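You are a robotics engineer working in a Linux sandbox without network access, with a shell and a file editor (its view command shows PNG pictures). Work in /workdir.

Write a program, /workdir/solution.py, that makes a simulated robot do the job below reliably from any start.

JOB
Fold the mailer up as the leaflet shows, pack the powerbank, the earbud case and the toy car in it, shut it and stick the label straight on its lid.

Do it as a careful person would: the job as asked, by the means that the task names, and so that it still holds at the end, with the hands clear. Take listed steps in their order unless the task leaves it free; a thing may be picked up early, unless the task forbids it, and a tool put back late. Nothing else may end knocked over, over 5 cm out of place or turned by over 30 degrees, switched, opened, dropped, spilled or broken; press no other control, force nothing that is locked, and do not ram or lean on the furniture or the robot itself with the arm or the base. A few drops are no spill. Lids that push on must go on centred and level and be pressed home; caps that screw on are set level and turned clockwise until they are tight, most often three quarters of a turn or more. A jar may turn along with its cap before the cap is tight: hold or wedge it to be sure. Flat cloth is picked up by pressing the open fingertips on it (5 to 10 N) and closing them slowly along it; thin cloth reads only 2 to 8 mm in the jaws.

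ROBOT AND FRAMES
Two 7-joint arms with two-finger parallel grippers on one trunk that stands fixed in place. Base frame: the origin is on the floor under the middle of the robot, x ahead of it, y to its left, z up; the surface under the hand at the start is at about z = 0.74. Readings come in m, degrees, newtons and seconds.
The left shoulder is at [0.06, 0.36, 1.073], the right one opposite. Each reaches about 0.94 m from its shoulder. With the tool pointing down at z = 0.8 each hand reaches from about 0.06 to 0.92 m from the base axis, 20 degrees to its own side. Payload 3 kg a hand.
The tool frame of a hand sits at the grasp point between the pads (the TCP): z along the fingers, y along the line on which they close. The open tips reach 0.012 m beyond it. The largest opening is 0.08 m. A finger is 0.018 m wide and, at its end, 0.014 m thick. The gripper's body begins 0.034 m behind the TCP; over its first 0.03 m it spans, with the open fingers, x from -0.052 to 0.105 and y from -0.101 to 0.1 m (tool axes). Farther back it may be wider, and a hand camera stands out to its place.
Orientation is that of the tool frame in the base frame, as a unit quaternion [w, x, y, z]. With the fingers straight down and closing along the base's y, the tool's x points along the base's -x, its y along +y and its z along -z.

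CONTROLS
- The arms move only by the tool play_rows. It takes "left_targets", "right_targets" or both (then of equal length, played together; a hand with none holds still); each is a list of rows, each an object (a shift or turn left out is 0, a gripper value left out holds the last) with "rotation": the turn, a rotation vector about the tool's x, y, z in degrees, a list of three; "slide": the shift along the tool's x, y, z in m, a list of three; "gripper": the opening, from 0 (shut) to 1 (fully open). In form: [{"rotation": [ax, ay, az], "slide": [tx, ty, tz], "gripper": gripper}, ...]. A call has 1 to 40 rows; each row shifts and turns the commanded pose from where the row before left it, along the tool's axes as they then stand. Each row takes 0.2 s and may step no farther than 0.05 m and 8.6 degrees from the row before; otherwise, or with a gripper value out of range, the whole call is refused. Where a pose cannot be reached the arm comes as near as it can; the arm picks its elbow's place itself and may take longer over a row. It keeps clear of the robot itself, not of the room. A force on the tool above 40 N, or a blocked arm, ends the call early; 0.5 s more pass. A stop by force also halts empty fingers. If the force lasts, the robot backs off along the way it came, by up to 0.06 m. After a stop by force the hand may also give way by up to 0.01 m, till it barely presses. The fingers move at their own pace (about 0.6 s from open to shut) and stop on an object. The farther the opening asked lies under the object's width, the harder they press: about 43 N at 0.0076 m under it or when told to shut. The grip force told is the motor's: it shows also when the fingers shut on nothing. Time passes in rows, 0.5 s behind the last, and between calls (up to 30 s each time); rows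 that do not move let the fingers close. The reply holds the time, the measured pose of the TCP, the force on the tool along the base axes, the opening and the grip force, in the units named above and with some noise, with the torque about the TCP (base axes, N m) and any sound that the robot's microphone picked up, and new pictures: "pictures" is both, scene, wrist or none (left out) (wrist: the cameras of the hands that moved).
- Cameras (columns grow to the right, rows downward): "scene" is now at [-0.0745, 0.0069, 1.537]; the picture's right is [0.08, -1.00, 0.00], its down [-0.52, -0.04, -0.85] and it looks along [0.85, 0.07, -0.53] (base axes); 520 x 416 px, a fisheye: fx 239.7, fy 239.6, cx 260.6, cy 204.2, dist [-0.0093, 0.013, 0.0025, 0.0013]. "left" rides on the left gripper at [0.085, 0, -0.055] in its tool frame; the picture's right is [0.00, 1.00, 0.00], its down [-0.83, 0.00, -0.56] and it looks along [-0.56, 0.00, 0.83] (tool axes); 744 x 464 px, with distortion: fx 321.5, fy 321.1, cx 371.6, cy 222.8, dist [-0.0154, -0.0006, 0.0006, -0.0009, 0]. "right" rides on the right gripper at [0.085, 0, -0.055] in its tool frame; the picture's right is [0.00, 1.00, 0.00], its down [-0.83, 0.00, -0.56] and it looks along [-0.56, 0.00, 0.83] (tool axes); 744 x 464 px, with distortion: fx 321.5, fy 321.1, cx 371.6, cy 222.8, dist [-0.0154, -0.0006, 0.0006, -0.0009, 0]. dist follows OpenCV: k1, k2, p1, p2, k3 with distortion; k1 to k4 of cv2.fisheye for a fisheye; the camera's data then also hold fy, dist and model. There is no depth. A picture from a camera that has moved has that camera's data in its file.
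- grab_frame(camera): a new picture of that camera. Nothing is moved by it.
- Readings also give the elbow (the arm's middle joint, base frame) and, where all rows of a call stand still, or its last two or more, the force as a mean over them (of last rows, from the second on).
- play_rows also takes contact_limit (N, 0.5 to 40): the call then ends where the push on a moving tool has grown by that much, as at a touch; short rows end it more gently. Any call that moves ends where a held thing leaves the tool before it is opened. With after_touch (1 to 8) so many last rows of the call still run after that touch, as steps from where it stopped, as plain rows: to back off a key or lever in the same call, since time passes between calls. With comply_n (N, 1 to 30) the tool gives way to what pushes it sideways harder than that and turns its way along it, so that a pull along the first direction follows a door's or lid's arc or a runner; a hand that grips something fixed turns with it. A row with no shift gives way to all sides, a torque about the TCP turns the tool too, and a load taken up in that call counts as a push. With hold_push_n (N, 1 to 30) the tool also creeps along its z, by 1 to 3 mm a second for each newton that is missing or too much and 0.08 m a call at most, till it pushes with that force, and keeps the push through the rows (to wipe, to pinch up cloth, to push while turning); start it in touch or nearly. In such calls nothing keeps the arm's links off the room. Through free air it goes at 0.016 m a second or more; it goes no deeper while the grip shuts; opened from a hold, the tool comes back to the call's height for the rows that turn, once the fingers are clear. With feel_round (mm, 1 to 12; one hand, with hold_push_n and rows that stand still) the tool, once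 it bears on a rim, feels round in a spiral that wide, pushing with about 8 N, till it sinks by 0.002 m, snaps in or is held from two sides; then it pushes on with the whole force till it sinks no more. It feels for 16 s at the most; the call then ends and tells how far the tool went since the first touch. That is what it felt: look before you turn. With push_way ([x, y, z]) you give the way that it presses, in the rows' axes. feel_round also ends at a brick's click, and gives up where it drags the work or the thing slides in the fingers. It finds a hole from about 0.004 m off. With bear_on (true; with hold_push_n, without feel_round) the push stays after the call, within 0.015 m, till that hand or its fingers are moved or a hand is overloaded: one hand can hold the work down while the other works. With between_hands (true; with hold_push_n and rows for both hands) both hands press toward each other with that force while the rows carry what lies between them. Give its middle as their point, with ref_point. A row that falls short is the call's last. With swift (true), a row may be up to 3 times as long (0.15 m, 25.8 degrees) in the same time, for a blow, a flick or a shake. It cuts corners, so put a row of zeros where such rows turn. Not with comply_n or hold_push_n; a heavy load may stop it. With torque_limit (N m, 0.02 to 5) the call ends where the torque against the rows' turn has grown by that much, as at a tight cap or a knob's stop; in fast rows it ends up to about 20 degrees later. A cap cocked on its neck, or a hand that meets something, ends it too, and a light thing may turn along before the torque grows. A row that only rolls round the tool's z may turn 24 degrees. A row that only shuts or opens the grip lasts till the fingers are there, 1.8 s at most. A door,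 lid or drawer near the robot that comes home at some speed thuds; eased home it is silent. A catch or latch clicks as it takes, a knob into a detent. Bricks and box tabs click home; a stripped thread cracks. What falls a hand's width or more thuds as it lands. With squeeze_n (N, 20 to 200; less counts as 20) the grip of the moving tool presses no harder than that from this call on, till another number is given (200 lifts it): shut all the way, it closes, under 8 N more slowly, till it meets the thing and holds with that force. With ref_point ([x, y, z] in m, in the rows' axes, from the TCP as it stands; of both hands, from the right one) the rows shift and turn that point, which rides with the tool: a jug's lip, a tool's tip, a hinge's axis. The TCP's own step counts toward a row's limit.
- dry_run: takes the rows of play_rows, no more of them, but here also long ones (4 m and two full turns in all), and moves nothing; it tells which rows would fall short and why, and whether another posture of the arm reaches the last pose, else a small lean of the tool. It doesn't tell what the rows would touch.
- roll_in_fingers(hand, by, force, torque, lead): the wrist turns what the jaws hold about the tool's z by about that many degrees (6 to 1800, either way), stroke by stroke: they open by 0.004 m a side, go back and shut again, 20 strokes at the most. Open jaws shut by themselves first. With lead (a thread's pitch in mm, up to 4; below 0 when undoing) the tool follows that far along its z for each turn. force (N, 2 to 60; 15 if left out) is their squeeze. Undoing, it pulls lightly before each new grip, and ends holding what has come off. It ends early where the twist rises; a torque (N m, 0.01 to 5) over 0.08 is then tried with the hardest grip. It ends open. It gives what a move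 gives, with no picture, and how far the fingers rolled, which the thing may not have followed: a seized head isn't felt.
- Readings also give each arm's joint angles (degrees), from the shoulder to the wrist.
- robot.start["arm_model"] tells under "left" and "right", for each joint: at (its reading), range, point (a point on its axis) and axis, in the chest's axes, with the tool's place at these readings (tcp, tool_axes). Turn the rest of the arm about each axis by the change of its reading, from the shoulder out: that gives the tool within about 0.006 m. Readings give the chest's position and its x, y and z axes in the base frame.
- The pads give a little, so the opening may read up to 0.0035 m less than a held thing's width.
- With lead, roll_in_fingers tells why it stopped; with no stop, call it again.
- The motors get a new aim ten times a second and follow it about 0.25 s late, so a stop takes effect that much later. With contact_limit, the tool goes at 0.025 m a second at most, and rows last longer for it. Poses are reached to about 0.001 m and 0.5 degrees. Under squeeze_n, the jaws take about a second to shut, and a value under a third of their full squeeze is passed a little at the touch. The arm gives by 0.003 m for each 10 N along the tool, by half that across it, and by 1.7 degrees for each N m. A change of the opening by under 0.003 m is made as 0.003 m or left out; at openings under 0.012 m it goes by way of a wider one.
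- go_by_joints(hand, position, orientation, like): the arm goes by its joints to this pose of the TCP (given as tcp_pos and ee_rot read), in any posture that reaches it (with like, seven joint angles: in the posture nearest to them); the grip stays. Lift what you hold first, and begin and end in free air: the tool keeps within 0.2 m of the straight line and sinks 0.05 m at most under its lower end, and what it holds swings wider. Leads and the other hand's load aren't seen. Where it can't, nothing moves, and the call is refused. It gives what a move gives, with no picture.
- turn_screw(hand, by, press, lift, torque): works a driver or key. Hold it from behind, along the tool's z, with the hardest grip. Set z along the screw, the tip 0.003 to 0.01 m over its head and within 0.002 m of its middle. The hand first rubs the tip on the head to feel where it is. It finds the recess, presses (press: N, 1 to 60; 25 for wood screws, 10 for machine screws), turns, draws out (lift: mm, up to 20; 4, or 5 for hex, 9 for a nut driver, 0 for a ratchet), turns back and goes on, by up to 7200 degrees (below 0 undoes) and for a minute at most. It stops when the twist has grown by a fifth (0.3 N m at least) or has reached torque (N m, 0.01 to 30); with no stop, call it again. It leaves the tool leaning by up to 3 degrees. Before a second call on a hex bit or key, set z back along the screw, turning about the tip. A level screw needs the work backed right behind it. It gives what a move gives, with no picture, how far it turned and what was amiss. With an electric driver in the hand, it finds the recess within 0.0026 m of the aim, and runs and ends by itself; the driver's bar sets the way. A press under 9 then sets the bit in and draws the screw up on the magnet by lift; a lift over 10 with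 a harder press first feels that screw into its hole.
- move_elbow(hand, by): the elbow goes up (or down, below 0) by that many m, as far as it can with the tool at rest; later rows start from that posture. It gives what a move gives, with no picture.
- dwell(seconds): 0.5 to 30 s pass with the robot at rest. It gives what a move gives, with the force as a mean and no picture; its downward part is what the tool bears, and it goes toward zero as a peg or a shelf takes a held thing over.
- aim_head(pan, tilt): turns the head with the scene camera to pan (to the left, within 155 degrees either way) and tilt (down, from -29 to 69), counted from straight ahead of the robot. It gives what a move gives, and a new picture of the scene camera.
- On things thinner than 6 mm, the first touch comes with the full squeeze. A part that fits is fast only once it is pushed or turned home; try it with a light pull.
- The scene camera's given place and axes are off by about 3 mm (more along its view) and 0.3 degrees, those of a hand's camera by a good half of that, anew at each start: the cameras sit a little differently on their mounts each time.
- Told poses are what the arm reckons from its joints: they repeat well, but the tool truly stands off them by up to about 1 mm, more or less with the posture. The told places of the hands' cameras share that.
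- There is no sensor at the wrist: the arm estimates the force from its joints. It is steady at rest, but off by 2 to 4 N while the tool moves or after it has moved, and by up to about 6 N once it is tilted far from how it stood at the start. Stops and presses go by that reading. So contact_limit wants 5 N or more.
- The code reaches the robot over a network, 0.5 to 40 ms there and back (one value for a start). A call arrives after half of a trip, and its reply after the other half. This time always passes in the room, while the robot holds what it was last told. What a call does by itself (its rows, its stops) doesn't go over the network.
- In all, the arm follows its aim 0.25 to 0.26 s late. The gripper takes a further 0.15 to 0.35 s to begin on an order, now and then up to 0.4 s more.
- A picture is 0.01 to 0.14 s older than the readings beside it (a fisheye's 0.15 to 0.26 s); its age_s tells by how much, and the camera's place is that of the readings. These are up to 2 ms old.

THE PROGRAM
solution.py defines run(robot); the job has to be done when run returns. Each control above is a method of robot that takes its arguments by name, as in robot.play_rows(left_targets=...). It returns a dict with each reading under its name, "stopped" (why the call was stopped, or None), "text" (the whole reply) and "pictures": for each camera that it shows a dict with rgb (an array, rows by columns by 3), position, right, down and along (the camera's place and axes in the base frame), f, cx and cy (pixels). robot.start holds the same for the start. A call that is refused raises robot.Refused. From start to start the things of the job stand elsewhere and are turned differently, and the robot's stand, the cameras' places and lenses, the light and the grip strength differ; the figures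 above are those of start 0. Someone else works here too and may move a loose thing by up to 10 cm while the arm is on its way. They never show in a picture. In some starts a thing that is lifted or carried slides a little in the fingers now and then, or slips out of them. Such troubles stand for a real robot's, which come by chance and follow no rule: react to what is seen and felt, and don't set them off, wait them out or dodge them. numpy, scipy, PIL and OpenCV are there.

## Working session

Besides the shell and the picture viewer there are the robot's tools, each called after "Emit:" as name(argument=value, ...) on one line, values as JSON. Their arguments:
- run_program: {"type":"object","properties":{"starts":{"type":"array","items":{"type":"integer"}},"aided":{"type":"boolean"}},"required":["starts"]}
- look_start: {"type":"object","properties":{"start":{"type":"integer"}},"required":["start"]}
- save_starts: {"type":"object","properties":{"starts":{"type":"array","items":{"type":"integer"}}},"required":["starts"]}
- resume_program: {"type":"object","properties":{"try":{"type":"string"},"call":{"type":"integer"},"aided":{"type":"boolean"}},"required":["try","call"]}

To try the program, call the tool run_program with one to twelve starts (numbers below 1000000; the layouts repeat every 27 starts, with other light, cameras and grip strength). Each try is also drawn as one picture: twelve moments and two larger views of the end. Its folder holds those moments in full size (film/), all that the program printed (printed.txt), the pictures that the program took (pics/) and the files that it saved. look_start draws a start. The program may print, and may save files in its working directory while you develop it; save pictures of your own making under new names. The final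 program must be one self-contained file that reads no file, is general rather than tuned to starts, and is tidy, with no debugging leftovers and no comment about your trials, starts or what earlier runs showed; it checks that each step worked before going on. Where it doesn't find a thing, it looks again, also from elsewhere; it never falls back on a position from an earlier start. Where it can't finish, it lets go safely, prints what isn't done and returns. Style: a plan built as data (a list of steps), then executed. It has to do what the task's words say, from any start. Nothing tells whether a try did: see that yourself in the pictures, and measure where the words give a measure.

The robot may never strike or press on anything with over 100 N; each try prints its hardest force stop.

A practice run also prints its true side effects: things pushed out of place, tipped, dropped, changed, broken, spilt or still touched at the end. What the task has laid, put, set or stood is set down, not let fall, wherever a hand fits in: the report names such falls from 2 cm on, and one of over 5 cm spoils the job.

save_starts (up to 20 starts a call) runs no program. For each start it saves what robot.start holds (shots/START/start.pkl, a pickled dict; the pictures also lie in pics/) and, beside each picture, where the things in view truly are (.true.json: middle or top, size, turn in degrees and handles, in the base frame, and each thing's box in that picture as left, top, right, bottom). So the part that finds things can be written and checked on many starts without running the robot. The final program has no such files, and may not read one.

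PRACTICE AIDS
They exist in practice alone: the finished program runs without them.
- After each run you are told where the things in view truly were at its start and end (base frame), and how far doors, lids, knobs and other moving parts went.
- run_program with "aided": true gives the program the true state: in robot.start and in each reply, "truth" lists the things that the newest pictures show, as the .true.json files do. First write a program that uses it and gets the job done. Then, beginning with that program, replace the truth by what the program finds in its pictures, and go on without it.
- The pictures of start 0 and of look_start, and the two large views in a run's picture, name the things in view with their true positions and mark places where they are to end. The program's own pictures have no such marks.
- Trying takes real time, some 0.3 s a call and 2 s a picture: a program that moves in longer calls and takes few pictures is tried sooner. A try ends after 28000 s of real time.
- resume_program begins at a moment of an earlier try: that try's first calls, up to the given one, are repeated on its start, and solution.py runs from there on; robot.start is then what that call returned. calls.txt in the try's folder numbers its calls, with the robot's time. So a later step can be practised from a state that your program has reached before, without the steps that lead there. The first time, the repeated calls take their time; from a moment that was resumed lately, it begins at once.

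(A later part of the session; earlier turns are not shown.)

```bash
cd /workdir && cat src/a_geometry.py src/b_motion.py
```

```text
"""Fold a card mailer, pack three things in it, shut it and stick a label on its lid.

Lengths are in mm and angles in degrees. Most moves are given in the mailer's frame: its origin lies on
the table under the middle of the base, u runs to the right, v toward the lid and w up. They are written
for the right hand and mirrored for the left one. PLAN, at the end of the file, lists the steps.
"""
import re
from collections import namedtuple
from contextlib import suppress
from functools import partial
from itertools import product

import cv2
import numpy as np
from scipy.ndimage import binary_propagation, map_coordinates
from scipy.optimize import least_squares
from scipy.spatial.transform import Rotation

# ------------------------------------------------------------------------------------------ geometry

X, Y, Z = np.eye(3)
RIGHT, LEFT = 1, -1
BACK, FRONT = 1, -1
SIDE = {RIGHT: 'right', LEFT: 'left'}
END = {BACK: 'back', FRONT: 'front'}
TABLE = 740       # height of the table top
CARD = 2.8        # thickness of the card
MID = CARD / 2    # the creases turn about the middle of the card
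TIP = 12          # reach of the fingertips beyond the TCP
FINGER = 14       # thickness of a fingertip
OPEN = 80         # widest opening of the jaws
GIVE = 0.32       # what the arm gives along the tool for each newton


def sind(angle):
    return np.sin(np.radians(angle))


def cosd(angle):
    return np.cos(np.radians(angle))


def wrap(angle, period=360):
    return (angle + period / 2) % period - period / 2


def ramp(x, x0, x1, y0, y1):
    return float(np.interp(x, [x0, x1], [y0, y1]))


def sweep(start, end, step):
    """Evenly spaced values from start to end, at most step apart."""
    return np.linspace(start, end, int(np.ceil(abs(end - start) / step)) + 1)


def rot(axis, angle):
    return cv2.Rodrigues(np.radians(angle) * np.asarray(axis, float))[0]


class Pose:
    """A place p and axes R; for a tool also the opening of the jaws (None leaves it as it is)."""

    def __init__(self, p, R=np.eye(3), gap=None):
        self.p, self.R, self.gap = np.array(p, float), R, gap

    def __mul__(self, inner):
        return Pose(self.outer(inner.p), self.R @ inner.R, inner.gap)

    def outer(self, points):
        """Points given in these axes, in the frame that the pose itself is given in."""
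        return self.p + np.asarray(points, float) @ self.R.T

    def inner(self, points):
        return (np.asarray(points, float) - self.p) @ self.R

    def inverse(self):
        return Pose(-self.p @ self.R, self.R.T)

    def moved(self, shift):
        return Pose(self.p + shift, self.R, self.gap)

    def turned(self, pivot, axis, angle):
        turn = rot(axis, angle)
        return Pose(pivot + turn @ (self.p - pivot), turn @ self.R, self.gap)

    def opened(self, gap):
        return Pose(self.p, self.R, gap)

    def on_side(self, side):
        """The pose as it is for the right hand, or its mirror image for the left."""
        return Pose(self.p * (side, 1, 1), np.diag([side, 1, 1]) @ self.R @ np.diag([1, side, 1]), self.gap)

    def toward(self, goal, pace, turn=8):
        """Poses on the straight way to goal, at most pace mm and turn degrees apart."""
        twist = Rotation.from_matrix(self.R.T @ goal.R).as_rotvec(degrees=True)
        count = max(1, int(np.ceil(max(np.linalg.norm(goal.p - self.p) / pace, np.linalg.norm(twist) / turn))))
        return [Pose(self.p + (goal.p - self.p) * k / count, self.R @ rot(twist, k / count), goal.gap)
                for k in range(1, count + 1)]

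    @property
    def yaw(self):
        return np.degrees(np.arctan2(self.R[1, 0], self.R[0, 0]))


def on_table(x, y, yaw=-90):
    """A frame on the table top; at the usual yaw its u runs to the robot's right and its v away from it."""
    return Pose((x, y, TABLE), rot(Z, yaw))


def tool(point, yaw=0, lean=0, pitch=0, at=(0, 0, TIP), gap=None):
    """The pose that puts the tool's own point `at` on `point`.

    At yaw 0 the fingers point down and close along u with the camera in front; at 90 the camera is on the
    outer side. lean tips the top of the hand outward and pitch tips it away from the robot.
    """
    R = rot(X, -pitch) @ rot(Y, lean) @ rot(Z, yaw) @ np.array([[0., -1, 0], [-1, 0, 0], [0, 0, -1]])
    return Pose(point - R @ at, R, gap)


def pushing(point, way, yaw, lean, pitch, gap, finger=0):
    """The pose that puts the foremost corner along `way` of one fingertip (or of the shut pair) on `point`."""
    corner = np.clip(4 * way @ tool(point, yaw, lean, pitch).R, -1, 1)
    middle, half = (finger * (gap + FINGER) / 2, FINGER / 2) if finger else (0, FINGER)
    return tool(point, yaw, lean, pitch, (9 * corner[0], middle + half * corner[1], TIP), gap)


# -------------------------------------------------------------------------------------------- motion

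class Trouble(Exception):
    """Something did not go as planned."""


class Arms:
    """Turns poses in the base frame into the robot's calls and keeps the latest readings."""

    def __init__(self, robot):
        self.robot, self.reply = robot, robot.start
        self.aim = {}
        self.aim_where_they_are()

    def measured(self, name):
        w, x, y, z = self.reply[name + '_ee_rot']
        return Pose(1000 * np.array(self.reply[name + '_tcp_pos']), Rotation.from_quat([x, y, z, w]).as_matrix())

    def aim_where_they_are(self):
        self.aim = {name: self.measured(name) for name in SIDE.values()}

    def rows(self, name, poses):
        rows = []
        for before, pose in zip([self.aim[name]] + poses, poses):
            step = before.inverse() * pose
            rows.append({'slide': (step.p / 1000).tolist(),
                         'rotation': Rotation.from_matrix(step.R).as_rotvec(degrees=True).tolist()})
            if pose.gap is not None:
                rows[-1]['gripper'] = float(np.clip(pose.gap / OPEN, 0, 1))
        return rows

    def play(self, paths, **options):
        """Play one pose a row for each named hand. Tells whether a touch that was asked for ended the move."""
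        interruptions = 0
        while any(paths.values()):
            part = {name: poses[:40] for name, poses in paths.items()}
            rows = {name + '_targets': self.rows(name, poses) for name, poses in part.items()}
            self.reply = self.robot.play_rows(**rows, **options)
            stopped = self.reply['stopped']
            if not stopped and 'out of reach' not in self.reply['text']:
                self.aim.update({name: poses[-1].opened(None) for name, poses in part.items()})
                paths = {name: poses[40:] for name, poses in paths.items()}
                continue
            aims, interruptions = self.aim, interruptions + 1
            self.aim_where_they_are()
            if stopped and 'as much as was asked' in stopped:
                return True
            # Card that snaps off a finger is reported like a knock or a lost load, and does no harm.
            if not stopped or interruptions > (4 if 'left the tool' in stopped else 'passed its limit' in stopped):
                raise Trouble(stopped or 'a pose is out of reach')
            played = int(re.search(r'row (\d+)', stopped).group(1)) - 1
            paths = {name: poses[played:] for name, poses in paths.items()}
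            self.take_up_again({name: paths.get(name, [aim])[0] for name, aim in aims.items()}, paths, stopped)
        return False

    def take_up_again(self, aims, moving, stopped):
        """After a stop, ease first the holding hand and then the moving one back to where they were meant to be."""
        for name in sorted(aims, key=lambda name: name in moving):
            distance = np.linalg.norm(aims[name].p - self.aim[name].p)
            if distance > 14 and 'passed its limit' in stopped:
                raise Trouble(stopped)
            rows = self.rows(name, self.aim[name].toward(aims[name], max(1.2, distance / 20)))
            self.reply = self.robot.play_rows(**{name + '_targets': rows})
            self.aim[name] = aims[name].opened(None)
            if self.reply['stopped']:
                self.aim_where_they_are()
                raise Trouble(self.reply['stopped'])

    def swing(self, name, pose, posture):
        """Go to the pose by the joints, in the posture nearest to the given one."""
        x, y, z, w = Rotation.from_matrix(pose.R).as_quat().tolist()
        try:
            self.reply = self.robot.go_by_joints(hand=name, position=(pose.p / 1000).tolist(),
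                                                 orientation=[w, x, y, z], like=[float(q) for q in posture])
        except self.robot.Refused as refusal:
            raise Trouble(str(refusal)) from refusal
        self.aim[name] = pose.opened(None)
        if self.reply['stopped']:
            self.aim_where_they_are()
            raise Trouble(self.reply['stopped'])


class Hand:
    """One hand working in a frame; its poses are mirrored if it is the left one."""

    def __init__(self, arms, side, frame):
        self.arms, self.side, self.frame, self.name = arms, side, frame, SIDE[side]

    def in_base(self, pose):
        return self.frame * pose.on_side(self.side)

    @property
    def aim(self):
        return (self.frame.inverse() * self.arms.aim[self.name]).on_side(self.side)

    @property
    def measured(self):
        return (self.frame.inverse() * self.arms.measured(self.name)).on_side(self.side)

    @property
    def width(self):
        return 1000 * self.arms.reply[self.name + '_width']

    @property
    def twist(self):
        """How far the upper arm or the forearm is wound away from its easy posture."""
        joints = self.arms.reply[self.name + '_joint angles']
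        return max(abs(joints[2]), abs(joints[4]) - 35)

    def path(self, poses, pace):
        rows = [self.aim]
        for pose in poses:
            rows += rows[-1].toward(pose, pace)
        return [self.in_base(pose) for pose in rows[1:]]

    def go(self, *poses, pace=40, **options):
        """Move through the poses at no more than pace mm a row."""
        return self.arms.play({self.name: self.path(poses, pace)}, **options)

    def follow(self, pose_at, values, pace=40):
        self.go(*map(pose_at, values), pace=pace)

    def can_reach(self, poses):
        rows = self.arms.rows(self.name, self.path(poses, 20))
        return 'every row is in reach' in self.arms.robot.dry_run(**{self.name + '_targets': rows})['text']

    def swing(self, pose, posture):
        self.arms.swing(self.name, self.in_base(pose), posture)

    def rise(self, height, pace=20):
        self.go(self.aim.moved(height * Z), pace=pace)

    def grip(self, gap):
        self.go(self.aim.opened(gap))

    def pinch(self, thinnest=0.8, thickest=6):
        """Shut the jaws and make sure that they have met something of the right thickness."""
        self.grip(0)
        if not thinnest <= self.width <= thickest:
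            raise Trouble(f'the {self.name} jaws closed to {self.width:.1f} mm')


def together(hands, routes, pace=40):
    """Move both hands at once, each through its own poses; the one that is done first waits."""
    paths = {hand.name: hand.path(route, pace) for hand, route in zip(hands, routes)}
    count = max(map(len, paths.values()))
    hands[0].arms.play({name: path + path[-1:] * (count - len(path)) for name, path in paths.items()})
```

```bash
cd /workdir && cat src/c_vision.py src/d_mailer.py src/d_room.py src/e_job.py
```

```text
# -------------------------------------------------------------------------------------------- seeing

Block = namedtuple('Block', 'name colour size rounding')
POWERBANK = Block('powerbank', 'white', (36, 78, 21), 5)
EARBUD_CASE = Block('earbud case', 'pink', (44, 58, 23), 9)
TOY_CAR = Block('toy car', 'red', (27, 70, 19), 7)
THINGS = (POWERBANK, EARBUD_CASE, TOY_CAR)
LABEL = Block('label', 'white', (62, 86, 0), 0)
FEEDER_TOP = 75


def rectangle(u0, u1, v0, v1):
    return np.array([(u0, v0, 0), (u1, v0, 0), (u1, v1, 0), (u0, v1, 0)], float)


def along_outline(corners, spacing):
    """Points spread along a closed outline, and the direction of the outline at each."""
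    points, ways = [], []
    for a, b in zip(corners, np.roll(corners, -1, 0)):
        length = np.linalg.norm(b - a)
        count = max(1, round(length / spacing))
        points += [a + (b - a) * (k + 0.5) / count for k in range(count)]
        ways += [(b - a) / length] * count
    return np.array(points), np.array(ways)


def colour_masks(rgb):
    """Masks of the colours that matter, judged against the table's wood so that a colour cast drops out."""
    r, g, b = np.moveaxis(np.log(rgb + 8), -1, 0)
    tints = np.stack([r - g, b - g, np.log(rgb.mean(-1) + 8)], -1)
    woody = np.all((tints > (0.05, -0.7, 4.2)) & (tints < (0.36, -0.13, 5.6)), -1)
    red, blue, bright = np.moveaxis(tints - (np.median(tints[woody], 0) if woody.any() else (0.17, -0.3, 5)), -1, 0)
    masks = {'wood': (abs(red) < 0.13) & (blue < 0.12) & (bright > -0.9),
             'teal': red < -0.6,
             'white': (blue > 0.12) & (abs(red + 0.17) < 0.2) & (bright > -0.5),
             'pink': (blue > 0.18) & (abs(red - 0.4) < 0.3),
             'red': binary_propagation((red > 0.9) & (bright > -1.2), mask=red > 0.4),
             'gloss': (blue > 0.12) & (red > -0.37) & (bright > -0.3),
             'dark': (bright < -0.75) & (abs(red + 0.3) < 0.3)}
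    return {name: (mask & rgb.any(-1)).astype(np.uint8) for name, mask in masks.items()}


class Picture:
    """A picture with the place and lens of its camera."""

    def __init__(self, data, mount):
        self.data, self.rgb = data, data['rgb'].astype(np.float32)
        axes = np.stack([data['right'], data['down'], data['along']], 1)
        self.told = Pose(1000 * np.array(data['position']), Rotation.from_matrix(axes).as_matrix())
        self.pose = self.told * mount

    def project(self, points, pose=None):
        x, y, z = np.moveaxis((pose or self.pose).inner(points), -1, 0)
        k = self.data['dist']
        if self.data['model'] == 'fisheye':
            radius = np.hypot(x, y) + 1e-9
            angle = np.arctan2(radius, z)
            scale = angle * np.polyval([*k[3::-1], 1], angle ** 2) / radius
            x, y = x * scale, y * scale
        else:
            x, y = x / np.maximum(z, 1), y / np.maximum(z, 1)
            r2 = np.minimum(x * x + y * y, 4)
            scale = np.polyval([k[4], k[1], k[0], 1], r2) + 2 * np.clip(k[2] * y + k[3] * x, -0.02, 0.02)
            x, y = x * scale + k[3] * r2, y * scale + k[2] * r2
        return np.stack([self.data['f'] * x + self.data['cx'], self.data['fy'] * y + self.data['cy']], -1)


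class Eyes:
    def __init__(self, robot):
        self.robot = robot
        self.mounts = {name: Pose((0, 0, 0)) for name in ('scene', 'left', 'right')}

    def face_table(self):
        self.robot.aim_head(pan=8, tilt=48)

    def picture(self, camera):
        return Picture(self.robot.grab_frame(camera=camera)['pictures'][camera], self.mounts[camera])


class TopView:
    """A picture redrawn as a map of a level plane `height` above the table: columns are x, rows are y."""

    def __init__(self, picture, middle=(620, 100), half=(480, 820), cell=4, height=0):
        self.picture, self.cell, self.height = picture, cell, height
        self.corner = np.array(middle[:2], float) - half
        cells = np.stack(np.meshgrid(*[np.arange(2 * h // cell + 1) for h in half]), -1)
        pixels = picture.project(np.insert(self.places(cells), 2, TABLE + height, -1)).astype(np.float32)
        self.rgb = cv2.remap(cv2.GaussianBlur(picture.rgb, (0, 0), 0.6), pixels, None, cv2.INTER_LINEAR)
        self.masks = colour_masks(self.rgb)

    def places(self, cells):
        return self.corner + cells * self.cell

    def cells(self, points):
        return np.round((np.asarray(points)[..., :2] - self.corner) / self.cell).astype(np.int32)

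    def without_slivers(self, mask, width):
        size = 2 * round(width / self.cell / 2) + 1
        return cv2.morphologyEx(mask, cv2.MORPH_OPEN, cv2.getStructuringElement(cv2.MORPH_ELLIPSE, (size, size)))

    def painted(self, outlines):
        mask = np.zeros(self.rgb.shape[:2], np.uint8)
        for outline in outlines:
            cv2.fillPoly(mask, [self.cells(outline)], 1)
        return mask

    def outlines(self, mask):
        return [self.places(c[:, 0]) for c in cv2.findContours(mask, cv2.RETR_EXTERNAL, cv2.CHAIN_APPROX_NONE)[0]]

    def patches(self, colour, width):
        """Outlines of the patches of a colour, with and without their gloss; parts under that width are cut off."""
        plain = self.masks[colour]
        glossy = binary_propagation(self.without_slivers(plain, width / 2), mask=plain | self.masks['gloss'])
        return [outline for mask in (plain, glossy.astype(np.uint8))
                for outline in self.outlines(self.without_slivers(self.painted(self.outlines(mask)), width))]

    def distances(self, mask):
        """For each cell the distance to the mask; below zero inside it."""
        return self.cell * (cv2.distanceTransform(1 - mask, cv2.DIST_L2, 5) - cv2.distanceTransform(mask, cv2.DIST_L2, 5))

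    def read(self, grid, points):
        columns, rows = np.moveaxis(self.cells(points), -1, 0)
        return grid[np.clip(rows, 0, grid.shape[0] - 1), np.clip(columns, 0, grid.shape[1] - 1)]


def fit_block(view, outline, block):
    """The frame (v along its length) in which the block best shows this outline, and the misfit in mm."""
    ways = np.array([(cosd(a), sind(a)) for a in range(0, 360, 10)])
    seen, middle = (outline @ ways.T).max(0), np.append(outline.mean(0), TABLE + view.height)
    corners = (np.array(block.size) / 2 - block.rounding) * (np.indices((2, 2, 2)).reshape(3, -1).T * 2 - 1)
    eye, fits = view.picture.pose.p, []
    for yaw in range(-180, 0):
        rays = Pose(middle, rot(Z, yaw)).outer(corners) - eye
        shadow = eye + rays * (middle[2] - eye[2]) / rays[:, 2:]
        excess = seen - (shadow[:, :2] @ ways.T).max(0) - block.rounding
        shift = 2 * excess @ ways / len(ways)
        excess -= ways @ shift
        fits.append((excess.std(), abs(excess.mean()), *(middle[:2] + shift), yaw))
    uneven, oversize, *place = min(fits)
    return on_table(*place), uneven + oversize / 2


def find_block(picture, block, floor=0, **window):
    """Where a block lies on a level `floor` above the table, or None if the picture doesn't show it."""
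    view = TopView(picture, height=floor + block.size[2] / 2, **window)
    width, length = block.size[:2]
    ring = along_outline(rectangle(-width / 2 - 22, width / 2 + 22, -length / 2 - 22, length / 2 + 22), 5)[0]
    ground, share = (view.masks['dark'], 0.2) if floor == FEEDER_TOP else (view.masks['wood'] | view.masks['teal'], 0.45)
    best, least = None, 5 + view.cell / 2
    for outline in view.patches(block.colour, width / 3):
        frame, misfit = fit_block(view, outline, block)
        if misfit < least and view.read(ground, frame.outer(ring)).mean() > share:
            best, least = frame, misfit
    return best


def falling_edges(image, pixels, normals, reach):
    """How far along each normal the image falls most steeply, and how steeply."""
    offsets = np.arange(-reach - 1, reach + 1.1, 0.25)
    samples = pixels[:, None] + offsets[:, None] * normals[:, None]
    profiles = map_coordinates(image, [samples[..., 1], samples[..., 0]], order=1, mode='nearest')
    falls, offsets = profiles[:, :-8] - profiles[:, 8:], offsets[4:-4]
    best = (falls * (1 - 0.3 * abs(offsets) / reach)).argmax(1)
    steepest = falls[np.arange(len(best)), best]
    weights = np.maximum(falls - 0.6 * steepest[:, None], 0) * (abs(offsets - offsets[best, None]) < 2) + 1e-9
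    return weights @ offsets / weights.sum(1), np.where(abs(offsets[best]) < reach, steepest, 0)


def image_normals(picture, points, ways):
    """Pixels of points on edges, and unit normals of those edges in the picture."""
    pixels = picture.project(points)
    along = picture.project(points + ways) - pixels
    return pixels, along[:, ::-1] * (1, -1) / (np.linalg.norm(along, axis=1, keepdims=True) + 1e-9)


def refine_label(picture, frame, reaches=(5, 3), hanging=False):
    """Fit the label's outline, from a frame in its middle, to its edges. Gives None if they are not there.

    The label may shift and turn in its own plane; one that hangs in the fingers may also droop.
    """
    def placed(fit):
        return frame * Pose((fit[0], fit[1], 0), rot(Z, fit[2])).turned(-27 * Y, X, fit[3] * hanging)

    def misses(fit):
        across = ((picture.project(placed(fit).outer(points)) - pixels) * normals).sum(1)
        return np.append((across - offsets) * (falls > 8), 0.05 * fit)

    points, ways = along_outline(rectangle(-31, 31, -43, 43), 3)
    white, fit = cv2.GaussianBlur(picture.rgb.min(2), (0, 0), 0.8), np.zeros(4)
    for reach in reaches:
        pixels, normals = image_normals(picture, placed(fit).outer(points), ways @ placed(fit).R.T)
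        normals *= np.sign(((pixels - pixels.mean(0)) * normals).sum(1, keepdims=True))
        offsets, falls = falling_edges(white, pixels, normals, reach)
        fit = least_squares(misses, fit, loss='cauchy', f_scale=reach / 4).x
    return placed(fit) if np.mean((abs(misses(fit)[:-4]) < 1.5) & (falls > 8)) > 0.45 else None


# -------------------------------------------------------------------------------- seeing the mailer

Panel = namedtuple('Panel', 'name parent pivot axis outline')


def list_panels():
    """The panels of the flat blank; each is folded up about `axis` through `pivot`."""
    def shape(corners, side=1, end=1):
        return np.array([(side * u, end * v, 0) for u, v in corners], float)

    ear = [(100, 62), (155, 62), (155, 103.5), (130, 116.5), (100, 119)]
    wing = [(92, 126), (106, 130), (119, 136), (130, 145), (139, 156), (144, 166), (146, 175), (146, 212), (92, 230)]
    flap = [(87, 236.5), (87, 273.5), (81, 287.5), (67, 293.5)]
    panels = [Panel('base', None, None, None, rectangle(-103, 103, -59, 59))]
    for end, name in END.items():
        panels += [Panel(f'{name} wall', 'base', 59 * end * Y, end * X, rectangle(-100, 100, 59 * end, 122 * end))]
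        panels += [Panel(f'{SIDE[side]} {name} ear', f'{name} wall', 100 * side * X, -side * Y, shape(ear, side, end))
                   for side in SIDE]
    panels += [Panel('lid', 'back wall', 122 * Y, X, rectangle(-92, 92, 122, 236.5)),
               Panel('tuck flap', 'lid', 236.5 * Y, X, np.vstack([shape(flap), shape(flap[::-1], LEFT)]))]
    for side, name in SIDE.items():
        out, axis = side * X, -side * Y
        panels += [
            Panel(f'{name} lid wing', 'lid', 92 * out, axis, shape(wing, side)),
            Panel(f'{name} outer wall', 'base', 103 * out, axis, rectangle(103 * side, 166 * side, -60.5, 60.5)),
            Panel(f'{name} wall top', f'{name} outer wall', 166 * out, axis, rectangle(166 * side, 173 * side, -56, 56)),
            Panel(f'{name} inner wall', f'{name} wall top', 173 * out, axis,
                  shape([(173, -56), (234, -53), (234, 53), (173, 56)], side))]
    return panels


PANELS = list_panels()
CREASES = [panel.name for panel in PANELS[1:]]


def find_blank(picture):
    """Roughly where the flat blank lies, or None."""
    view, reach = TopView(picture, cell=8, half=(640, 800)), 40
    teal, fits = view.masks['teal'].astype(np.float32), []
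    for yaw in range(-180, 180, 2):
        stamp = np.zeros((2 * reach + 1, 2 * reach + 1), np.float32)
        for panel in PANELS:
            corners = (panel.outline @ rot(Z, yaw).T)[:, :2] / view.cell + reach
            cv2.fillConvexPoly(stamp, np.round(16 * corners).astype(np.int32), 1, shift=4)
        _, match, _, corner = cv2.minMaxLoc(cv2.matchTemplate(teal, stamp, cv2.TM_CCOEFF_NORMED))
        fits.append((match, *view.places(np.array(corner) + reach), yaw))
    match, *place = max(fits)
    return on_table(*place) if match > 0.75 else None


# ------------------------------------------------------------------------------- room on the table

def zone(right, left=None):
    """An area round the mailer, from the (u, v) corners of its two halves, listed from front to back."""
    return np.array([(u, v, 0) for u, v in right] + [(-u, v, 0) for u, v in (left or right)[::-1]], float)


BLANK = zone([(155, -122), (160, -62), (237, -54), (237, 54), (160, 62), (146, 215), (85, 293)])
BACK_FOLD_ZONE = zone([(325, -122), (325, 25), (248, 30), (248, 102), (146, 215), (85, 293)],
                      [(250, -122), (250, 305), (110, 330), (70, 293)])
WORK_ZONE = zone([(353, -185), (383, -85), (353, 15), (313, 22), (304, 105), (238, 112), (238, 190), (100, 216)])
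LOW_WORK_ZONE = zone([(345, -190), (345, 15), (305, 90), (255, 175), (200, 280), (85, 293)])
MIDDLE_OF_BLANK = Pose((0, 20, 0))


class Room:
    """A map of the table top: its front edge, what stands on it for good, and the places to work at."""

    def __init__(self, picture, blank, things, label):
        self.view = view = TopView(picture)
        wood = view.masks['wood']
        across = slice(*view.cells([(0, -400), (0, 400)])[:, 1])
        shade = np.median(np.log(view.rgb[across, :, 1] + 1), 0)
        first = np.argmax((wood | view.masks['teal'])[across].mean(0) > 0.8)
        self.edge = view.corner[0] + view.cell * (first - 2 + np.argmax(np.gradient(shade)[first - 2:first + 10]))
        self.top = view.painted([rectangle(self.edge, 2000, -2000, 2000)])
        loose = view.distances(view.painted([blank.outer(BLANK)]) | self.taken_by(things)) < 24
        fixed = view.without_slivers(self.top & (1 - wood) & ~loose, 16)
        self.clearance = view.distances(fixed | view.painted([label.outer(rectangle(-60, 60, -20, 98)),
                                                              label.outer(rectangle(-31, 31, -43, 43))]))
        nearest = self.edge + 78
        self.at_edge = self.place_for(BLANK, (max(self.edge + 90, 400), 20), nearest, self.edge + 102)
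        self.for_back_fold = self.place_for(BACK_FOLD_ZONE, (480, 40), max(nearest, 400), 560)
        self.for_work = self.place_for(WORK_ZONE, (520, 20), max(nearest, 510), max(nearest, 530))

    def taken_by(self, things):
        return self.view.painted([frame.outer(rectangle(-0.5, 0.5, -0.5, 0.5) * thing.size)
                                  for thing, frame in things.items()])

    def place_for(self, area, wish, nearest, farthest):
        """The mailer's frame nearest to the wish at which this area round it is free."""
        points = np.vstack([along_outline(area * size, 10)[0] for size in (1, 0.8, 0.6)])

        def worth(frame):
            free = self.view.read(self.clearance, frame.outer(points)).min()
            return min(free, 14) - 0.1 * np.linalg.norm(frame.p[:2] - wish)

        return max((on_table(x, y) for x in sweep(nearest, farthest, 6) for y in sweep(0, 216, 6)), key=worth)

    def route(self, blank, things):
        """Frames, a few mm apart, through which the flat blank slides to the table's edge without touching anything."""
        def leg(a, b):
            count = int(np.hypot(np.linalg.norm((b - a)[:2]), 2.1 * (b - a)[2]) / 3.5)
            return list(np.linspace(a, b, count + 2)[1:])

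        def worth(places):
            free = [self.view.read(clearance, (on_table(*place) * back).outer(rim)).min() for place in places[::3]]
            return -np.square(np.minimum(free, 24) - 24).sum() / 20 - len(places)

        clearance = np.minimum(self.clearance, self.view.distances(self.taken_by(things))) if things else self.clearance
        rim, back = along_outline(BLANK, 15)[0], MIDDLE_OF_BLANK.inverse()
        goal = np.array([*(self.at_edge * MIDDLE_OF_BLANK).p[:2], -90])
        start = np.array([*(blank * MIDDLE_OF_BLANK).p[:2], wrap(blank.yaw + 90) - 90])
        options = [leg(start, goal)] if abs(start[2] - goal[2]) < 60 else []
        for spot in [start[:2]] + [(self.edge + x, y) for x in (130, 170, 210) for y in range(-40, 181, 40)]:
            before, after = np.array([*spot, start[2]]), np.array([*spot, goal[2]])
            options.append(leg(start, before) + leg(before, after) + leg(after, goal))
        return [on_table(*place) * back for place in max(options, key=worth)]

    def needed(self, blank):
        """Distances from all that the blank and the low parts of the hands will sweep over."""
        areas = [frame.outer(BLANK) for frame in self.route(blank, {})[::3]]
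        for a, b in ((self.at_edge, self.for_back_fold), (self.for_back_fold, self.for_work)):
            areas += [frame.outer(BLANK) for frame in a.toward(b, 15)]
        areas += [self.for_back_fold.outer(rectangle(-200, 0, 0, 280)), self.for_work.outer(LOW_WORK_ZONE)]
        return self.view.distances(self.view.painted(areas))

    def spot_aside(self, frame, needed, others):
        """The nearest free spot within the left hand's easy reach at which a thing is out of the way."""
        places = self.view.places(np.indices(needed.shape)[::-1].transpose(1, 2, 0))
        reach = np.linalg.norm(places - (60, 360), axis=-1)
        spare = np.min([needed - 60, self.clearance - 90, places[..., 0] - self.edge - 60, reach - 340, 740 - reach,
                        self.view.distances(self.taken_by(others)) - 62], 0)
        worth = np.minimum(spare, 0) - 0.02 * np.linalg.norm(places - frame.p[:2], axis=-1)
        return on_table(*places[np.unravel_index(worth.argmax(), worth.shape)])


# ------------------------------------------------------------------------------- the state of the job

HIGH_POSTURE = (0, -15, 0, 130, 0, 65, 0)
VIEW_POSTURE = (20, -15, 0, 155, 25, 35, -85)


class Job:
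    """What is known of the table and the mailer, and the means to look again."""

    def __init__(self, robot):
        self.arms, self.eyes = Arms(robot), Eyes(robot)
        self.room = self.box = self.label = None
        self.angles = dict.fromkeys(CREASES, 0.0)
        self.things = {}

    def hand(self, side, frame=None):
        return Hand(self.arms, side, frame or self.box)

    def hands(self, side, frame=None):
        """The hand of this side and the other one."""
        return self.hand(side, frame), self.hand(-side, frame)

    @property
    def lid_tilt(self):
        return self.angles['back wall'] + self.angles['lid'] - 90

    def raise_hands(self, ahead=0):
        """Bring both hands high up, out of the head camera's view of the table."""
        hands = self.hands(RIGHT, on_table(480, 0))
        together(hands, [[Pose((*hand.aim.p[:2], max(hand.aim.p[2], 280)), hand.aim.R),
                          tool((360 - ahead / 2, ahead, 420 - ahead / 2), gap=OPEN)] for hand in hands])
        for hand in hands:
            if hand.twist > 20:
                hand.swing(hand.aim, HIGH_POSTURE)

    def step_back(self, tall):
        """Bring the hands to both sides of the mailer, from where their cameras see it, with the elbows up."""
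        hands = self.hands(RIGHT, on_table(max(self.box.p[0], 480), self.box.p[1]))
        view = tool((215, -25, 250), 80, 10, gap=OPEN) if tall else tool((215, -25, 190), 80, 18, gap=OPEN)
        routes = []
        for hand in hands:
            u, v, w = hand.aim.p
            route = [Pose((u, v, max(w, 150)), hand.aim.R), Pose((max(u, 200), max(v, 0), max(w, 150)), hand.aim.R)]
            if hand.twist > 85:
                hand.go(*route, tool((300, 0, 340), 30))
                hand.swing(hand.aim, HIGH_POSTURE)
                route = []
            routes.append(route + [view])
        together(hands, routes)
        for hand in hands:
            if hand.twist > 20:
                hand.swing(hand.aim, VIEW_POSTURE)

    def look(self, expected=None):
        """Measure where the mailer lies and how its creases stand; `expected` holds those that have moved."""
        guess = {**self.angles, **(expected or {})}
        self.step_back(tall=guess['back wall'] > 75 and guess['lid'] < 30)
        self.measure(guess, list(expected or ()))

    def measure(self, guess, moved, cameras=('left', 'right')):
        pass

    def search(self, find, what):
        """Look for something with each camera, then again from high up and from farther ahead."""
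        for ahead in (None, 0, 170):
            if ahead is not None:
                self.raise_hands(ahead)
            for camera in ('scene', 'left', 'right'):
                found = find(self.eyes.picture(camera))
                if found:
                    return found
        raise Trouble(f'the {what} is not to be seen')

    def find(self, block, floor=0):
        return self.search(partial(find_block, block=block, floor=floor), block.name)
```

```bash
cd /workdir && cat src/e_prepare.py src/f_fold.py
```

```text
# ------------------------------------------------------------------------------ preparing the table

CARRY = 110                                           # height of the fingertips on the way with a thing
GRIP_HEIGHT = {POWERBANK: 10, EARBUD_CASE: 10, TOY_CAR: 9}


def survey(job):
    """Find everything and map the table."""
    job.raise_hands()
    job.eyes.face_table()
    picture = job.eyes.picture('scene')
    job.box = find_blank(picture) or job.search(find_blank, 'mailer')
    job.label = find_block(picture, LABEL, FEEDER_TOP) or job.find(LABEL, FEEDER_TOP)
    job.things = {thing: find_block(picture, thing) or job.find(thing) for thing in THINGS}
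    job.room = Room(picture, job.box, job.things, job.label)


def take_thing(job, thing):
    """Pick a thing up with the left hand, after a close look at where it lies now. Gives that hand."""
    width = thing.size[0]
    for viewpoint in ((0, 0, 75), (0, 20, 75), (25, 0, 95), (-25, 30, 95), (0, -20, 110), (0, 0, 75)):
        hand = job.hand(LEFT, job.things[thing])
        hand.go(tool(CARRY * Z, gap=OPEN), tool(viewpoint))
        seen = find_block(job.eyes.picture('left'), thing, middle=hand.frame.p, half=(170, 170), cell=1)
        job.things[thing] = seen or job.find(thing)
        if not seen or np.linalg.norm(seen.p - hand.frame.p) > 30:
            continue
        hand.frame = on_table(*seen.p[:2], hand.frame.yaw + wrap(seen.yaw - hand.frame.yaw, 180))
        hand.go(tool(36 * Z, gap=width + 16), pace=10)
        if not hand.go(tool(GRIP_HEIGHT[thing] * Z), pace=3, contact_limit=8):
            hand.grip(0)
            hand.rise(12, pace=6)
            if holds(hand, thing):
                return hand
            hand.rise(-12, pace=4)
            hand.grip(width + 16)
        hand.rise(60)
    raise Trouble(f'the {thing.name} could not be picked up')


def holds(hand, thing):
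    return abs(hand.width - thing.size[0]) < 7


def carry(job, thing, frame, route):
    """Take a thing along a route of fingertip places in the frame and let go of it at the last one."""
    for _ in range(4):
        hand = take_thing(job, thing)
        hand.go(tool(route[0][2] * Z), pace=20)
        hand.frame = frame
        for point in route[:-1]:
            if holds(hand, thing):
                hand.go(tool(np.array(point)), pace=30)
        if holds(hand, thing):
            hand.go(tool(np.array(route[-1])), pace=3, contact_limit=8)
            hand.grip(thing.size[0] + 6)
            hand.go(tool((*route[-1][:2], CARRY)), pace=20)
            return
        hand.go(Pose((*hand.aim.p[:2], CARRY), hand.aim.R, OPEN))
        if is_packed(job, thing):
            return
        job.things[thing] = job.find(thing)
    raise Trouble(f'the {thing.name} keeps slipping out of the fingers')


def clear_work_area(job):
    """Set aside those things that the blank or the hands would run into."""
    needed = job.room.needed(job.box)

    def room_left(thing):
        return job.room.view.read(needed, job.things[thing].outer(rectangle(-0.5, 0.5, -0.5, 0.5) * thing.size)).min()

    for thing in sorted(THINGS, key=room_left, reverse=True):
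        if room_left(thing) < 15:
            others = {other: frame for other, frame in job.things.items() if other != thing}
            spot = job.room.spot_aside(job.things[thing], needed, others)
            carry(job, thing, spot, [(0, 0, 48), (0, 0, 24), (0, 0, GRIP_HEIGHT[thing] + 1)])
            job.things[thing] = spot
    job.look()


def drag_blank(job, route):
    """Press on the flat blank with both hands and draw it through the frames of the route."""
    def pressing(height):
        return tool((118, 0, CARD + height), 90, gap=0)

    middle, turn = job.box * MIDDLE_OF_BLANK, wrap(route[-1].yaw - job.box.yaw)
    stance = job.box.inverse() * on_table(*middle.p[:2], -90 - turn / 2)
    hands = job.hands(RIGHT, job.box * stance)
    together(hands, [[pressing(90), pressing(20)]] * 2)
    together(hands, [[pressing(4)]] * 2, pace=8)
    together(hands, [[pressing(-10 * GIVE)]] * 2, pace=1.2)
    job.arms.play({hand.name: [frame * stance * hand.aim.on_side(hand.side) for frame in route] for hand in hands})
    job.box = route[-1]
    together(job.hands(RIGHT, job.box * stance), [[pressing(8)]] * 2, pace=3)


def square_blank(job):
    """Slide and turn the blank until it lies square with its front wall over the table's edge."""
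    for _ in range(6):
        off = job.room.at_edge.inverse() * job.box
        if abs(off.p[0]) < 20 and abs(off.p[1]) < 7 and abs(off.yaw) < 4:
            return
        route = job.room.route(job.box, job.things)
        stroke = abs(off.yaw) / np.ceil(abs(off.yaw) / 70 + 1e-6) + 0.1
        drag_blank(job, [frame for frame in route if abs(wrap(frame.yaw - job.box.yaw)) <= stroke])
        job.look()
    raise Trouble('the blank does not follow the hands')


# ----------------------------------------------------------------------------------- folding the box

BESIDE = tool((270, -30, 130), 0, 10)
BACK_CREASE = np.array([0, 59, MID])


def hold_down(hand, u, v, force, yaw=90, lean=0, gap=OPEN, above=100):
    """Pin the card to the table with the fingertips; the push lasts until the hand moves on."""
    def over(height):
        return tool((u, v, CARD + height), yaw, lean, at=(9 if lean else 0, 0, TIP), gap=gap)

    hand.go(over(above), over(20))
    hand.go(over(4), pace=8)
    hand.go(over(-force * GIVE), pace=1.2)


def front_grip(u, lean=0, depth=52):
    """Poses of jaws that straddle the front wall from above, by the wall's angle."""
    def grip(angle, height=depth, gap=0):
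        point = (u, -59 - height * cosd(angle), MID + height * sind(angle))
        return tool(point, 90, lean, angle - 90, (0, 0, 0), gap)
    return grip


def take_front_wall(job, hand, grip):
    """Pinch the front wall, drawing it up a little on the way. Gives the angle at which it is then held."""
    angle = min(job.angles['front wall'] + 10, 87)
    hand.go(grip(angle, 85, 48).moved(50 * Z), grip(angle, 85, 48))
    hand.go(grip(angle, gap=48), *[grip(angle, gap=gap) for gap in sweep(36, 12, 6)], pace=10)
    hand.pinch()
    return angle


def leave_front_wall(hand, grip, angle):
    hand.grip(40)
    hand.go(grip(angle, 85, 40), grip(angle, 85, 40).moved(40 * Z))


def slide_box(job, goal):
    """Slide the half-folded box by its front wall to a place where there is room for the next fold."""
    off = goal.inverse() * job.box
    if np.linalg.norm(off.p) > 15 or abs(off.yaw) > 5:
        hand, grip = job.hand(RIGHT), front_grip(-30, depth=54)
        angle = take_front_wall(job, hand, grip)
        job.box = hand.frame = goal
        hand.go(grip(angle, 54.5), pace=10)
        leave_front_wall(hand, grip, angle)


def under_front_wall(v, w, lean=7):
    return tool((-25, v, w), -8, lean, at=(-9, 47, TIP), gap=OPEN)


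def lift_front_wall(job):
    """Catch the front wall from below, where it overhangs the table, and give it a first bend."""
    hand, holder = job.hands(RIGHT)
    hold_down(holder, 74, 84, 24, lean=14)
    hand.go(under_front_wall(-130, 100), under_front_wall(-130, -10))
    hand.go(under_front_wall(-115.5, -10), pace=3)
    hand.follow(lambda a: under_front_wall(ramp(a, 20, 60, -52.5, -57) - 63 * cosd(a), 63 * sind(a) - 10),
                sweep(2, 68, 3), pace=4)
    hand.follow(lambda a: under_front_wall(-59 - 63 * cosd(a), 63 * sind(a) - 12), sweep(60, 30, 10), pace=10)
    hand.go(under_front_wall(-132, 12), under_front_wall(-132, 90), pace=15)
    holder.rise(60)


def crease_front_wall(job):
    """Fold the front wall far over, as the card springs half of the way back."""
    def on_face(a):
        reach = ramp(a, 90, 140, 55, 50)
        v, w = -59 - reach * cosd(a) - MID * sind(a), MID + reach * sind(a) - MID * cosd(a)
        return under_front_wall(v, w, ramp(a, 110, 140, 7, 4))

    hand, holder = job.hands(RIGHT)
    hold_down(holder, 50, 200, 26, lean=8)
    hand.go(under_front_wall(-132, 100), under_front_wall(-130, 10))
    hand.follow(lambda a: under_front_wall(-59 - 62 * cosd(a), 63 * sind(a) - 8), sweep(17, 87, 5), pace=6)
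    hand.follow(on_face, [*sweep(95, 125, 5), *sweep(127, 143, 2)], pace=6)
    hand.follow(on_face, sweep(143, 53, 10), pace=10)
    hand.go(under_front_wall(-120, 90))
    holder.rise(60)


def start_back_crease(job):
    """Swing the base up against the pinned lid, so that the back wall afterwards stands off the table."""
    hand, holder = job.hands(RIGHT)
    grip = front_grip(85, lean=6)
    angle = take_front_wall(job, hand, grip)
    swung = partial(grip(angle).turned, BACK_CREASE, -X)
    hold_down(holder, 86, 159, 18)
    hand.follow(swung, sweep(2, 64, 2))
    hand.follow(swung, sweep(61, 1, 3))
    holder.follow(partial(holder.aim.turned, BACK_CREASE, X), sweep(1, 23, 2), pace=5)
    holder.go(holder.aim.moved(60 * Z), tool((170, 120, 150), 90), pace=20)
    hand.follow(swung, sweep(2, 18, 2))
    hand.grip(48)
    hand.go(grip(angle, 100, 48).turned(BACK_CREASE, -X, 18))


def under_lid(angle, bend=10, below=0, out=0):
    """Shut fingers reaching in from the side under the far end of the lid, by the back wall's angle."""
    slope = angle + bend
    clear = (11.7 if slope < 90 else -15.3) * cosd(slope) + FINGER * sind(slope) + MID + below
    v = 59 + 63 * cosd(angle) + 137 * cosd(slope) + clear * sind(slope)
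    w = MID + 63 * sind(angle) + 137 * sind(slope) - clear * cosd(slope)
    point = np.array([87, v, w])
    return tool(point + out * X, -90, 50, at=(0, 0, -3), gap=0).turned(point, Z, ramp(angle, 20, 130, -20, 18))


def crease_back_wall(job):
    """Carry the lid up and over the base, which folds the back wall."""
    hand, holder = job.hands(LEFT)
    rest = job.angles['back wall'] + 4
    hand.go(tool((220, 130, 190), gap=0), tool((180, 200, 170), -90, 40))
    hold_down(holder, 40, -32, 18, yaw=0, above=140)
    hand.go(under_lid(rest, 0, 12, 40), under_lid(rest, 0, 12), pace=15)
    hand.follow(under_lid, sweep(rest - 8, 89, 3), pace=12)
    hand.follow(under_lid, sweep(87, 27, 5), pace=20)
    holder.rise(80)
    hold_down(holder, 215, 0, 22, gap=74, above=80)
    hand.follow(under_lid, [*sweep(30, 120, 3), *sweep(123, 137, 2)], pace=12)
    hand.follow(under_lid, sweep(133, 48, 5), pace=20)
    hand.go(under_lid(48, out=90))
    hand.go(tool((260, 60, 180)))
    holder.rise(100)


def on_ear(end, wall, ear, reach=43):
    """A point low on an ear's outer face, and the way in which the ear is pushed there."""
    up, inward = np.array([0, end * cosd(wall), sind(wall)]), np.array([0, -end * sind(wall), cosd(wall)])
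    way = cosd(ear) * inward - sind(ear) * X
    return np.array([100, 59 * end, MID]) + 17 * up + reach * (cosd(ear) * X + sind(ear) * inward) - MID * way, way


def crease_ears(job, side):
    """Fold both ears of one side flat onto their walls, so that they come to rest at right angles."""
    def at_back_ear(ear, yields=7):
        point, way = on_ear(BACK, job.angles['back wall'] + yields * cosd(ear), ear, ramp(ear, 0, 60, 48, 43))
        if not yields:
            return pushing(point, way, 0, 6, 0, 44, -1)
        return pushing(point, way, ramp(ear, 35, 125, 90, 0), ramp(ear, 30, 100, 25, 6), ramp(ear, 0, 90, 20, 0), 44, -1)

    def at_front_ear(ear, yields=9):
        point, way = on_ear(FRONT, job.angles['front wall'] + yields * cosd(ear), ear)
        return pushing(point, way, 0, 20, ramp(ear, 30, 90, -10, 0), 0)

    hand, holder = job.hands(side)
    hold_down(holder, 200, 0, 22, lean=8, gap=74)
    hand.go(at_back_ear(0).moved((25, 0, 90)), at_back_ear(-20).moved((25, 0, 5)))
    hand.go(at_back_ear(-20).moved((4, 0, 0)), pace=15)
    hand.follow(at_back_ear, sweep(-10, 171, 5), pace=8)
    hand.follow(partial(at_back_ear, yields=0), sweep(162, 70, 10), pace=15)
    hand.rise(90, pace=15)
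    hand.go(at_front_ear(-40).moved(90 * Z), at_front_ear(-40).moved(55 * Z))
    hand.go(at_front_ear(-40), at_front_ear(-20), pace=15)
    hand.follow(at_front_ear, sweep(-15, 171, 5), pace=8)
    hand.follow(partial(at_front_ear, yields=0), sweep(162, 65, 10), pace=15)
    hand.rise(90, pace=15)
    holder.rise(60)


def on_side_panel(wall, roll, reach):
    """A point on the underside of a side panel's inner wall, and the way in which it is pushed there."""
    def ray(angle):
        return np.array([cosd(angle), 0, sind(angle)])

    way = ray(wall + roll + 90)
    ridge = np.array([103, 0, MID]) + 63 * ray(wall) + 7 * ray(wall + roll / 2)
    return ridge + reach * ray(wall + roll) - MID * way, way


def under_side_panel(wall, roll=0, out=0):
    return tool(on_side_panel(wall, roll, 61)[0] + (out, -38, 0), -90, 45, at=(9, 47, -5), gap=OPEN)


def behind_side_panel(wall, roll=12, reach=45):
    point, way = on_side_panel(wall, roll, reach)
    lean = ramp(wall, 45, 90, 45, 14) - ramp(roll, 12, 80, 0, 14)
    return pushing(point + Y * ramp(wall, 45, 80, -38, 0), way, ramp(wall, 45, 88, -90, 0), lean, 0, OPEN, 1)


def wait_beside_panel(hand):
    hand.go(BESIDE, under_side_panel(45, out=70), under_side_panel(14, out=28))


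def raise_flat_panel(hand, holder, top):
    """Tip the held box back, slip a finger under the side panel, set the box down and bring the panel up."""
    tipped = partial(holder.aim.turned, np.array([0, 59, 0]), -X)
    holder.follow(tipped, sweep(0, 16, 2))
    hand.go(under_side_panel(14), pace=10)
    holder.follow(tipped, sweep(16, -0.5, 1.5))
    hand.go(*[under_side_panel(a, ramp(a, 13, 30, 0, 12)) for a in sweep(14, 35, 3)],
            *map(behind_side_panel, sweep(39, top, 3)), pace=8)


def crease_side_wall(job, side):
    """Fold a side panel up once; it then stays high enough to be caught without tipping the box."""
    hand, holder = job.hands(side)
    grip = front_grip(24, lean=-8)
    wait_beside_panel(hand)
    angle = take_front_wall(job, holder, grip)
    holder.follow(grip, sweep(angle, angle + 5, 3))
    raise_flat_panel(hand, holder, 87)
    hand.go(*[behind_side_panel(a, ramp(a, 40, 87, 0, 12)) for a in sweep(84, 32, 4)],
            under_side_panel(28, out=40), pace=12)
    leave_front_wall(holder, grip, angle + 5)
    hand.go(under_side_panel(45, out=70), BESIDE)


def over_inner_wall(roll):
    """Open jaws astride the side wall, one fingertip steering the inner wall down into the box."""
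    def ray(angle):
        return np.array([-sind(angle), 0, cosd(angle)])

    ridge = np.array([103, 0, 63 + MID]) + 7 * ray(np.interp(roll, [90, 135, 155, 178], [70, 100, 100, 60]))
    point = ridge + ramp(roll, 90, 150, 46, 38) * ray(roll) + MID * ray(roll - 90)
    lean = np.interp(roll, [100, 150, 160, 180], [0, 15, 15, 0])
    gap = (ramp(roll, 100, 135, 130, 105) - point[0] + 17.5 * sind(lean)) / cosd(lean) + max(0, 20 * sind(lean) - 2)
    gap = min(gap, OPEN)
    return tool(point, 0, -lean, at=(0, gap / 2, TIP), gap=gap)


def roll_over(hand):
    """Roll the upright side panel over the ears, squeeze it double and push its tabs into their slots."""
    hand.follow(lambda roll: behind_side_panel(91, roll, np.interp(roll, [12, 80, 90], [45, 53, 51])),
                sweep(15, 90, 5), pace=8)
    hand.follow(over_inner_wall, sweep(93, 150, 3))
    hand.follow(over_inner_wall, sweep(152, 180, 2))
    hand.pinch(5, 16)
    for _ in range(6):
        if 'click' in hand.arms.reply['text']:
            break
        hand.rise(-2, pace=1)
    hand.grip(40)
    hand.rise(110)


def wedge(u, v, w):
    """Shut fingers lying almost flat, reaching in from the side."""
    point = np.array([u, v, w])
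    return tool(point, -90, 77, at=(-9, 0, 4), gap=0).turned(point, Z, -13)


def lock_first_side(job, side):
    """One hand keeps front and back wall upright by the far ears, while the other rolls its side wall over."""
    def on_back_ear(angle, lift=0):
        return wedge(102, 59 - FINGER + radius * cosd(angle), MID + radius * sind(angle) + lift)

    hand, holder = job.hands(side)
    grip = front_grip(30)
    radius, upright, leaning = 66.3, 132.7, job.angles['back wall'] + 40
    holder.go(tool((215, -20, 140), 0, 10, gap=0), wedge(170, 0, 90))
    angle = take_front_wall(job, hand, grip)
    hand.follow(partial(grip, height=51.5), sweep(angle, 92, 3.5))
    holder.go(on_back_ear(leaning, 8), pace=10)
    holder.follow(lambda a: on_back_ear(a, ramp(a, upright - 8, upright, 0, 1)), sweep(leaning, upright, 1.3), pace=2)
    leave_front_wall(hand, grip, 90)
    seat = holder.measured.p[2] - on_back_ear(upright).p[2]
    wait_beside_panel(hand)
    hand.go(under_side_panel(16))
    # Easing off lets the walls lean out a little, so that the side panel passes the lid's wing.
    holder.go(on_back_ear(upright, seat + 3.2), pace=1)
    holder.go(on_back_ear(upright, seat - 3), pace=1)
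    hand.go(*map(under_side_panel, sweep(16, 34, 3)),
            *[behind_side_panel(a, ramp(a, 40, 87, 0, 12)) for a in sweep(39, 90, 3)], pace=8)
    roll_over(hand)
    holder.go(wedge(105, 0, 62), wedge(170, 0, 90), BESIDE)


def lock_second_side(job, side):
    hand, holder = job.hands(side)
    grip = front_grip(72, lean=36, depth=53)
    wait_beside_panel(hand)
    angle = take_front_wall(job, holder, grip)
    raise_flat_panel(hand, holder, 90)
    roll_over(hand)
    leave_front_wall(holder, grip, angle)
```

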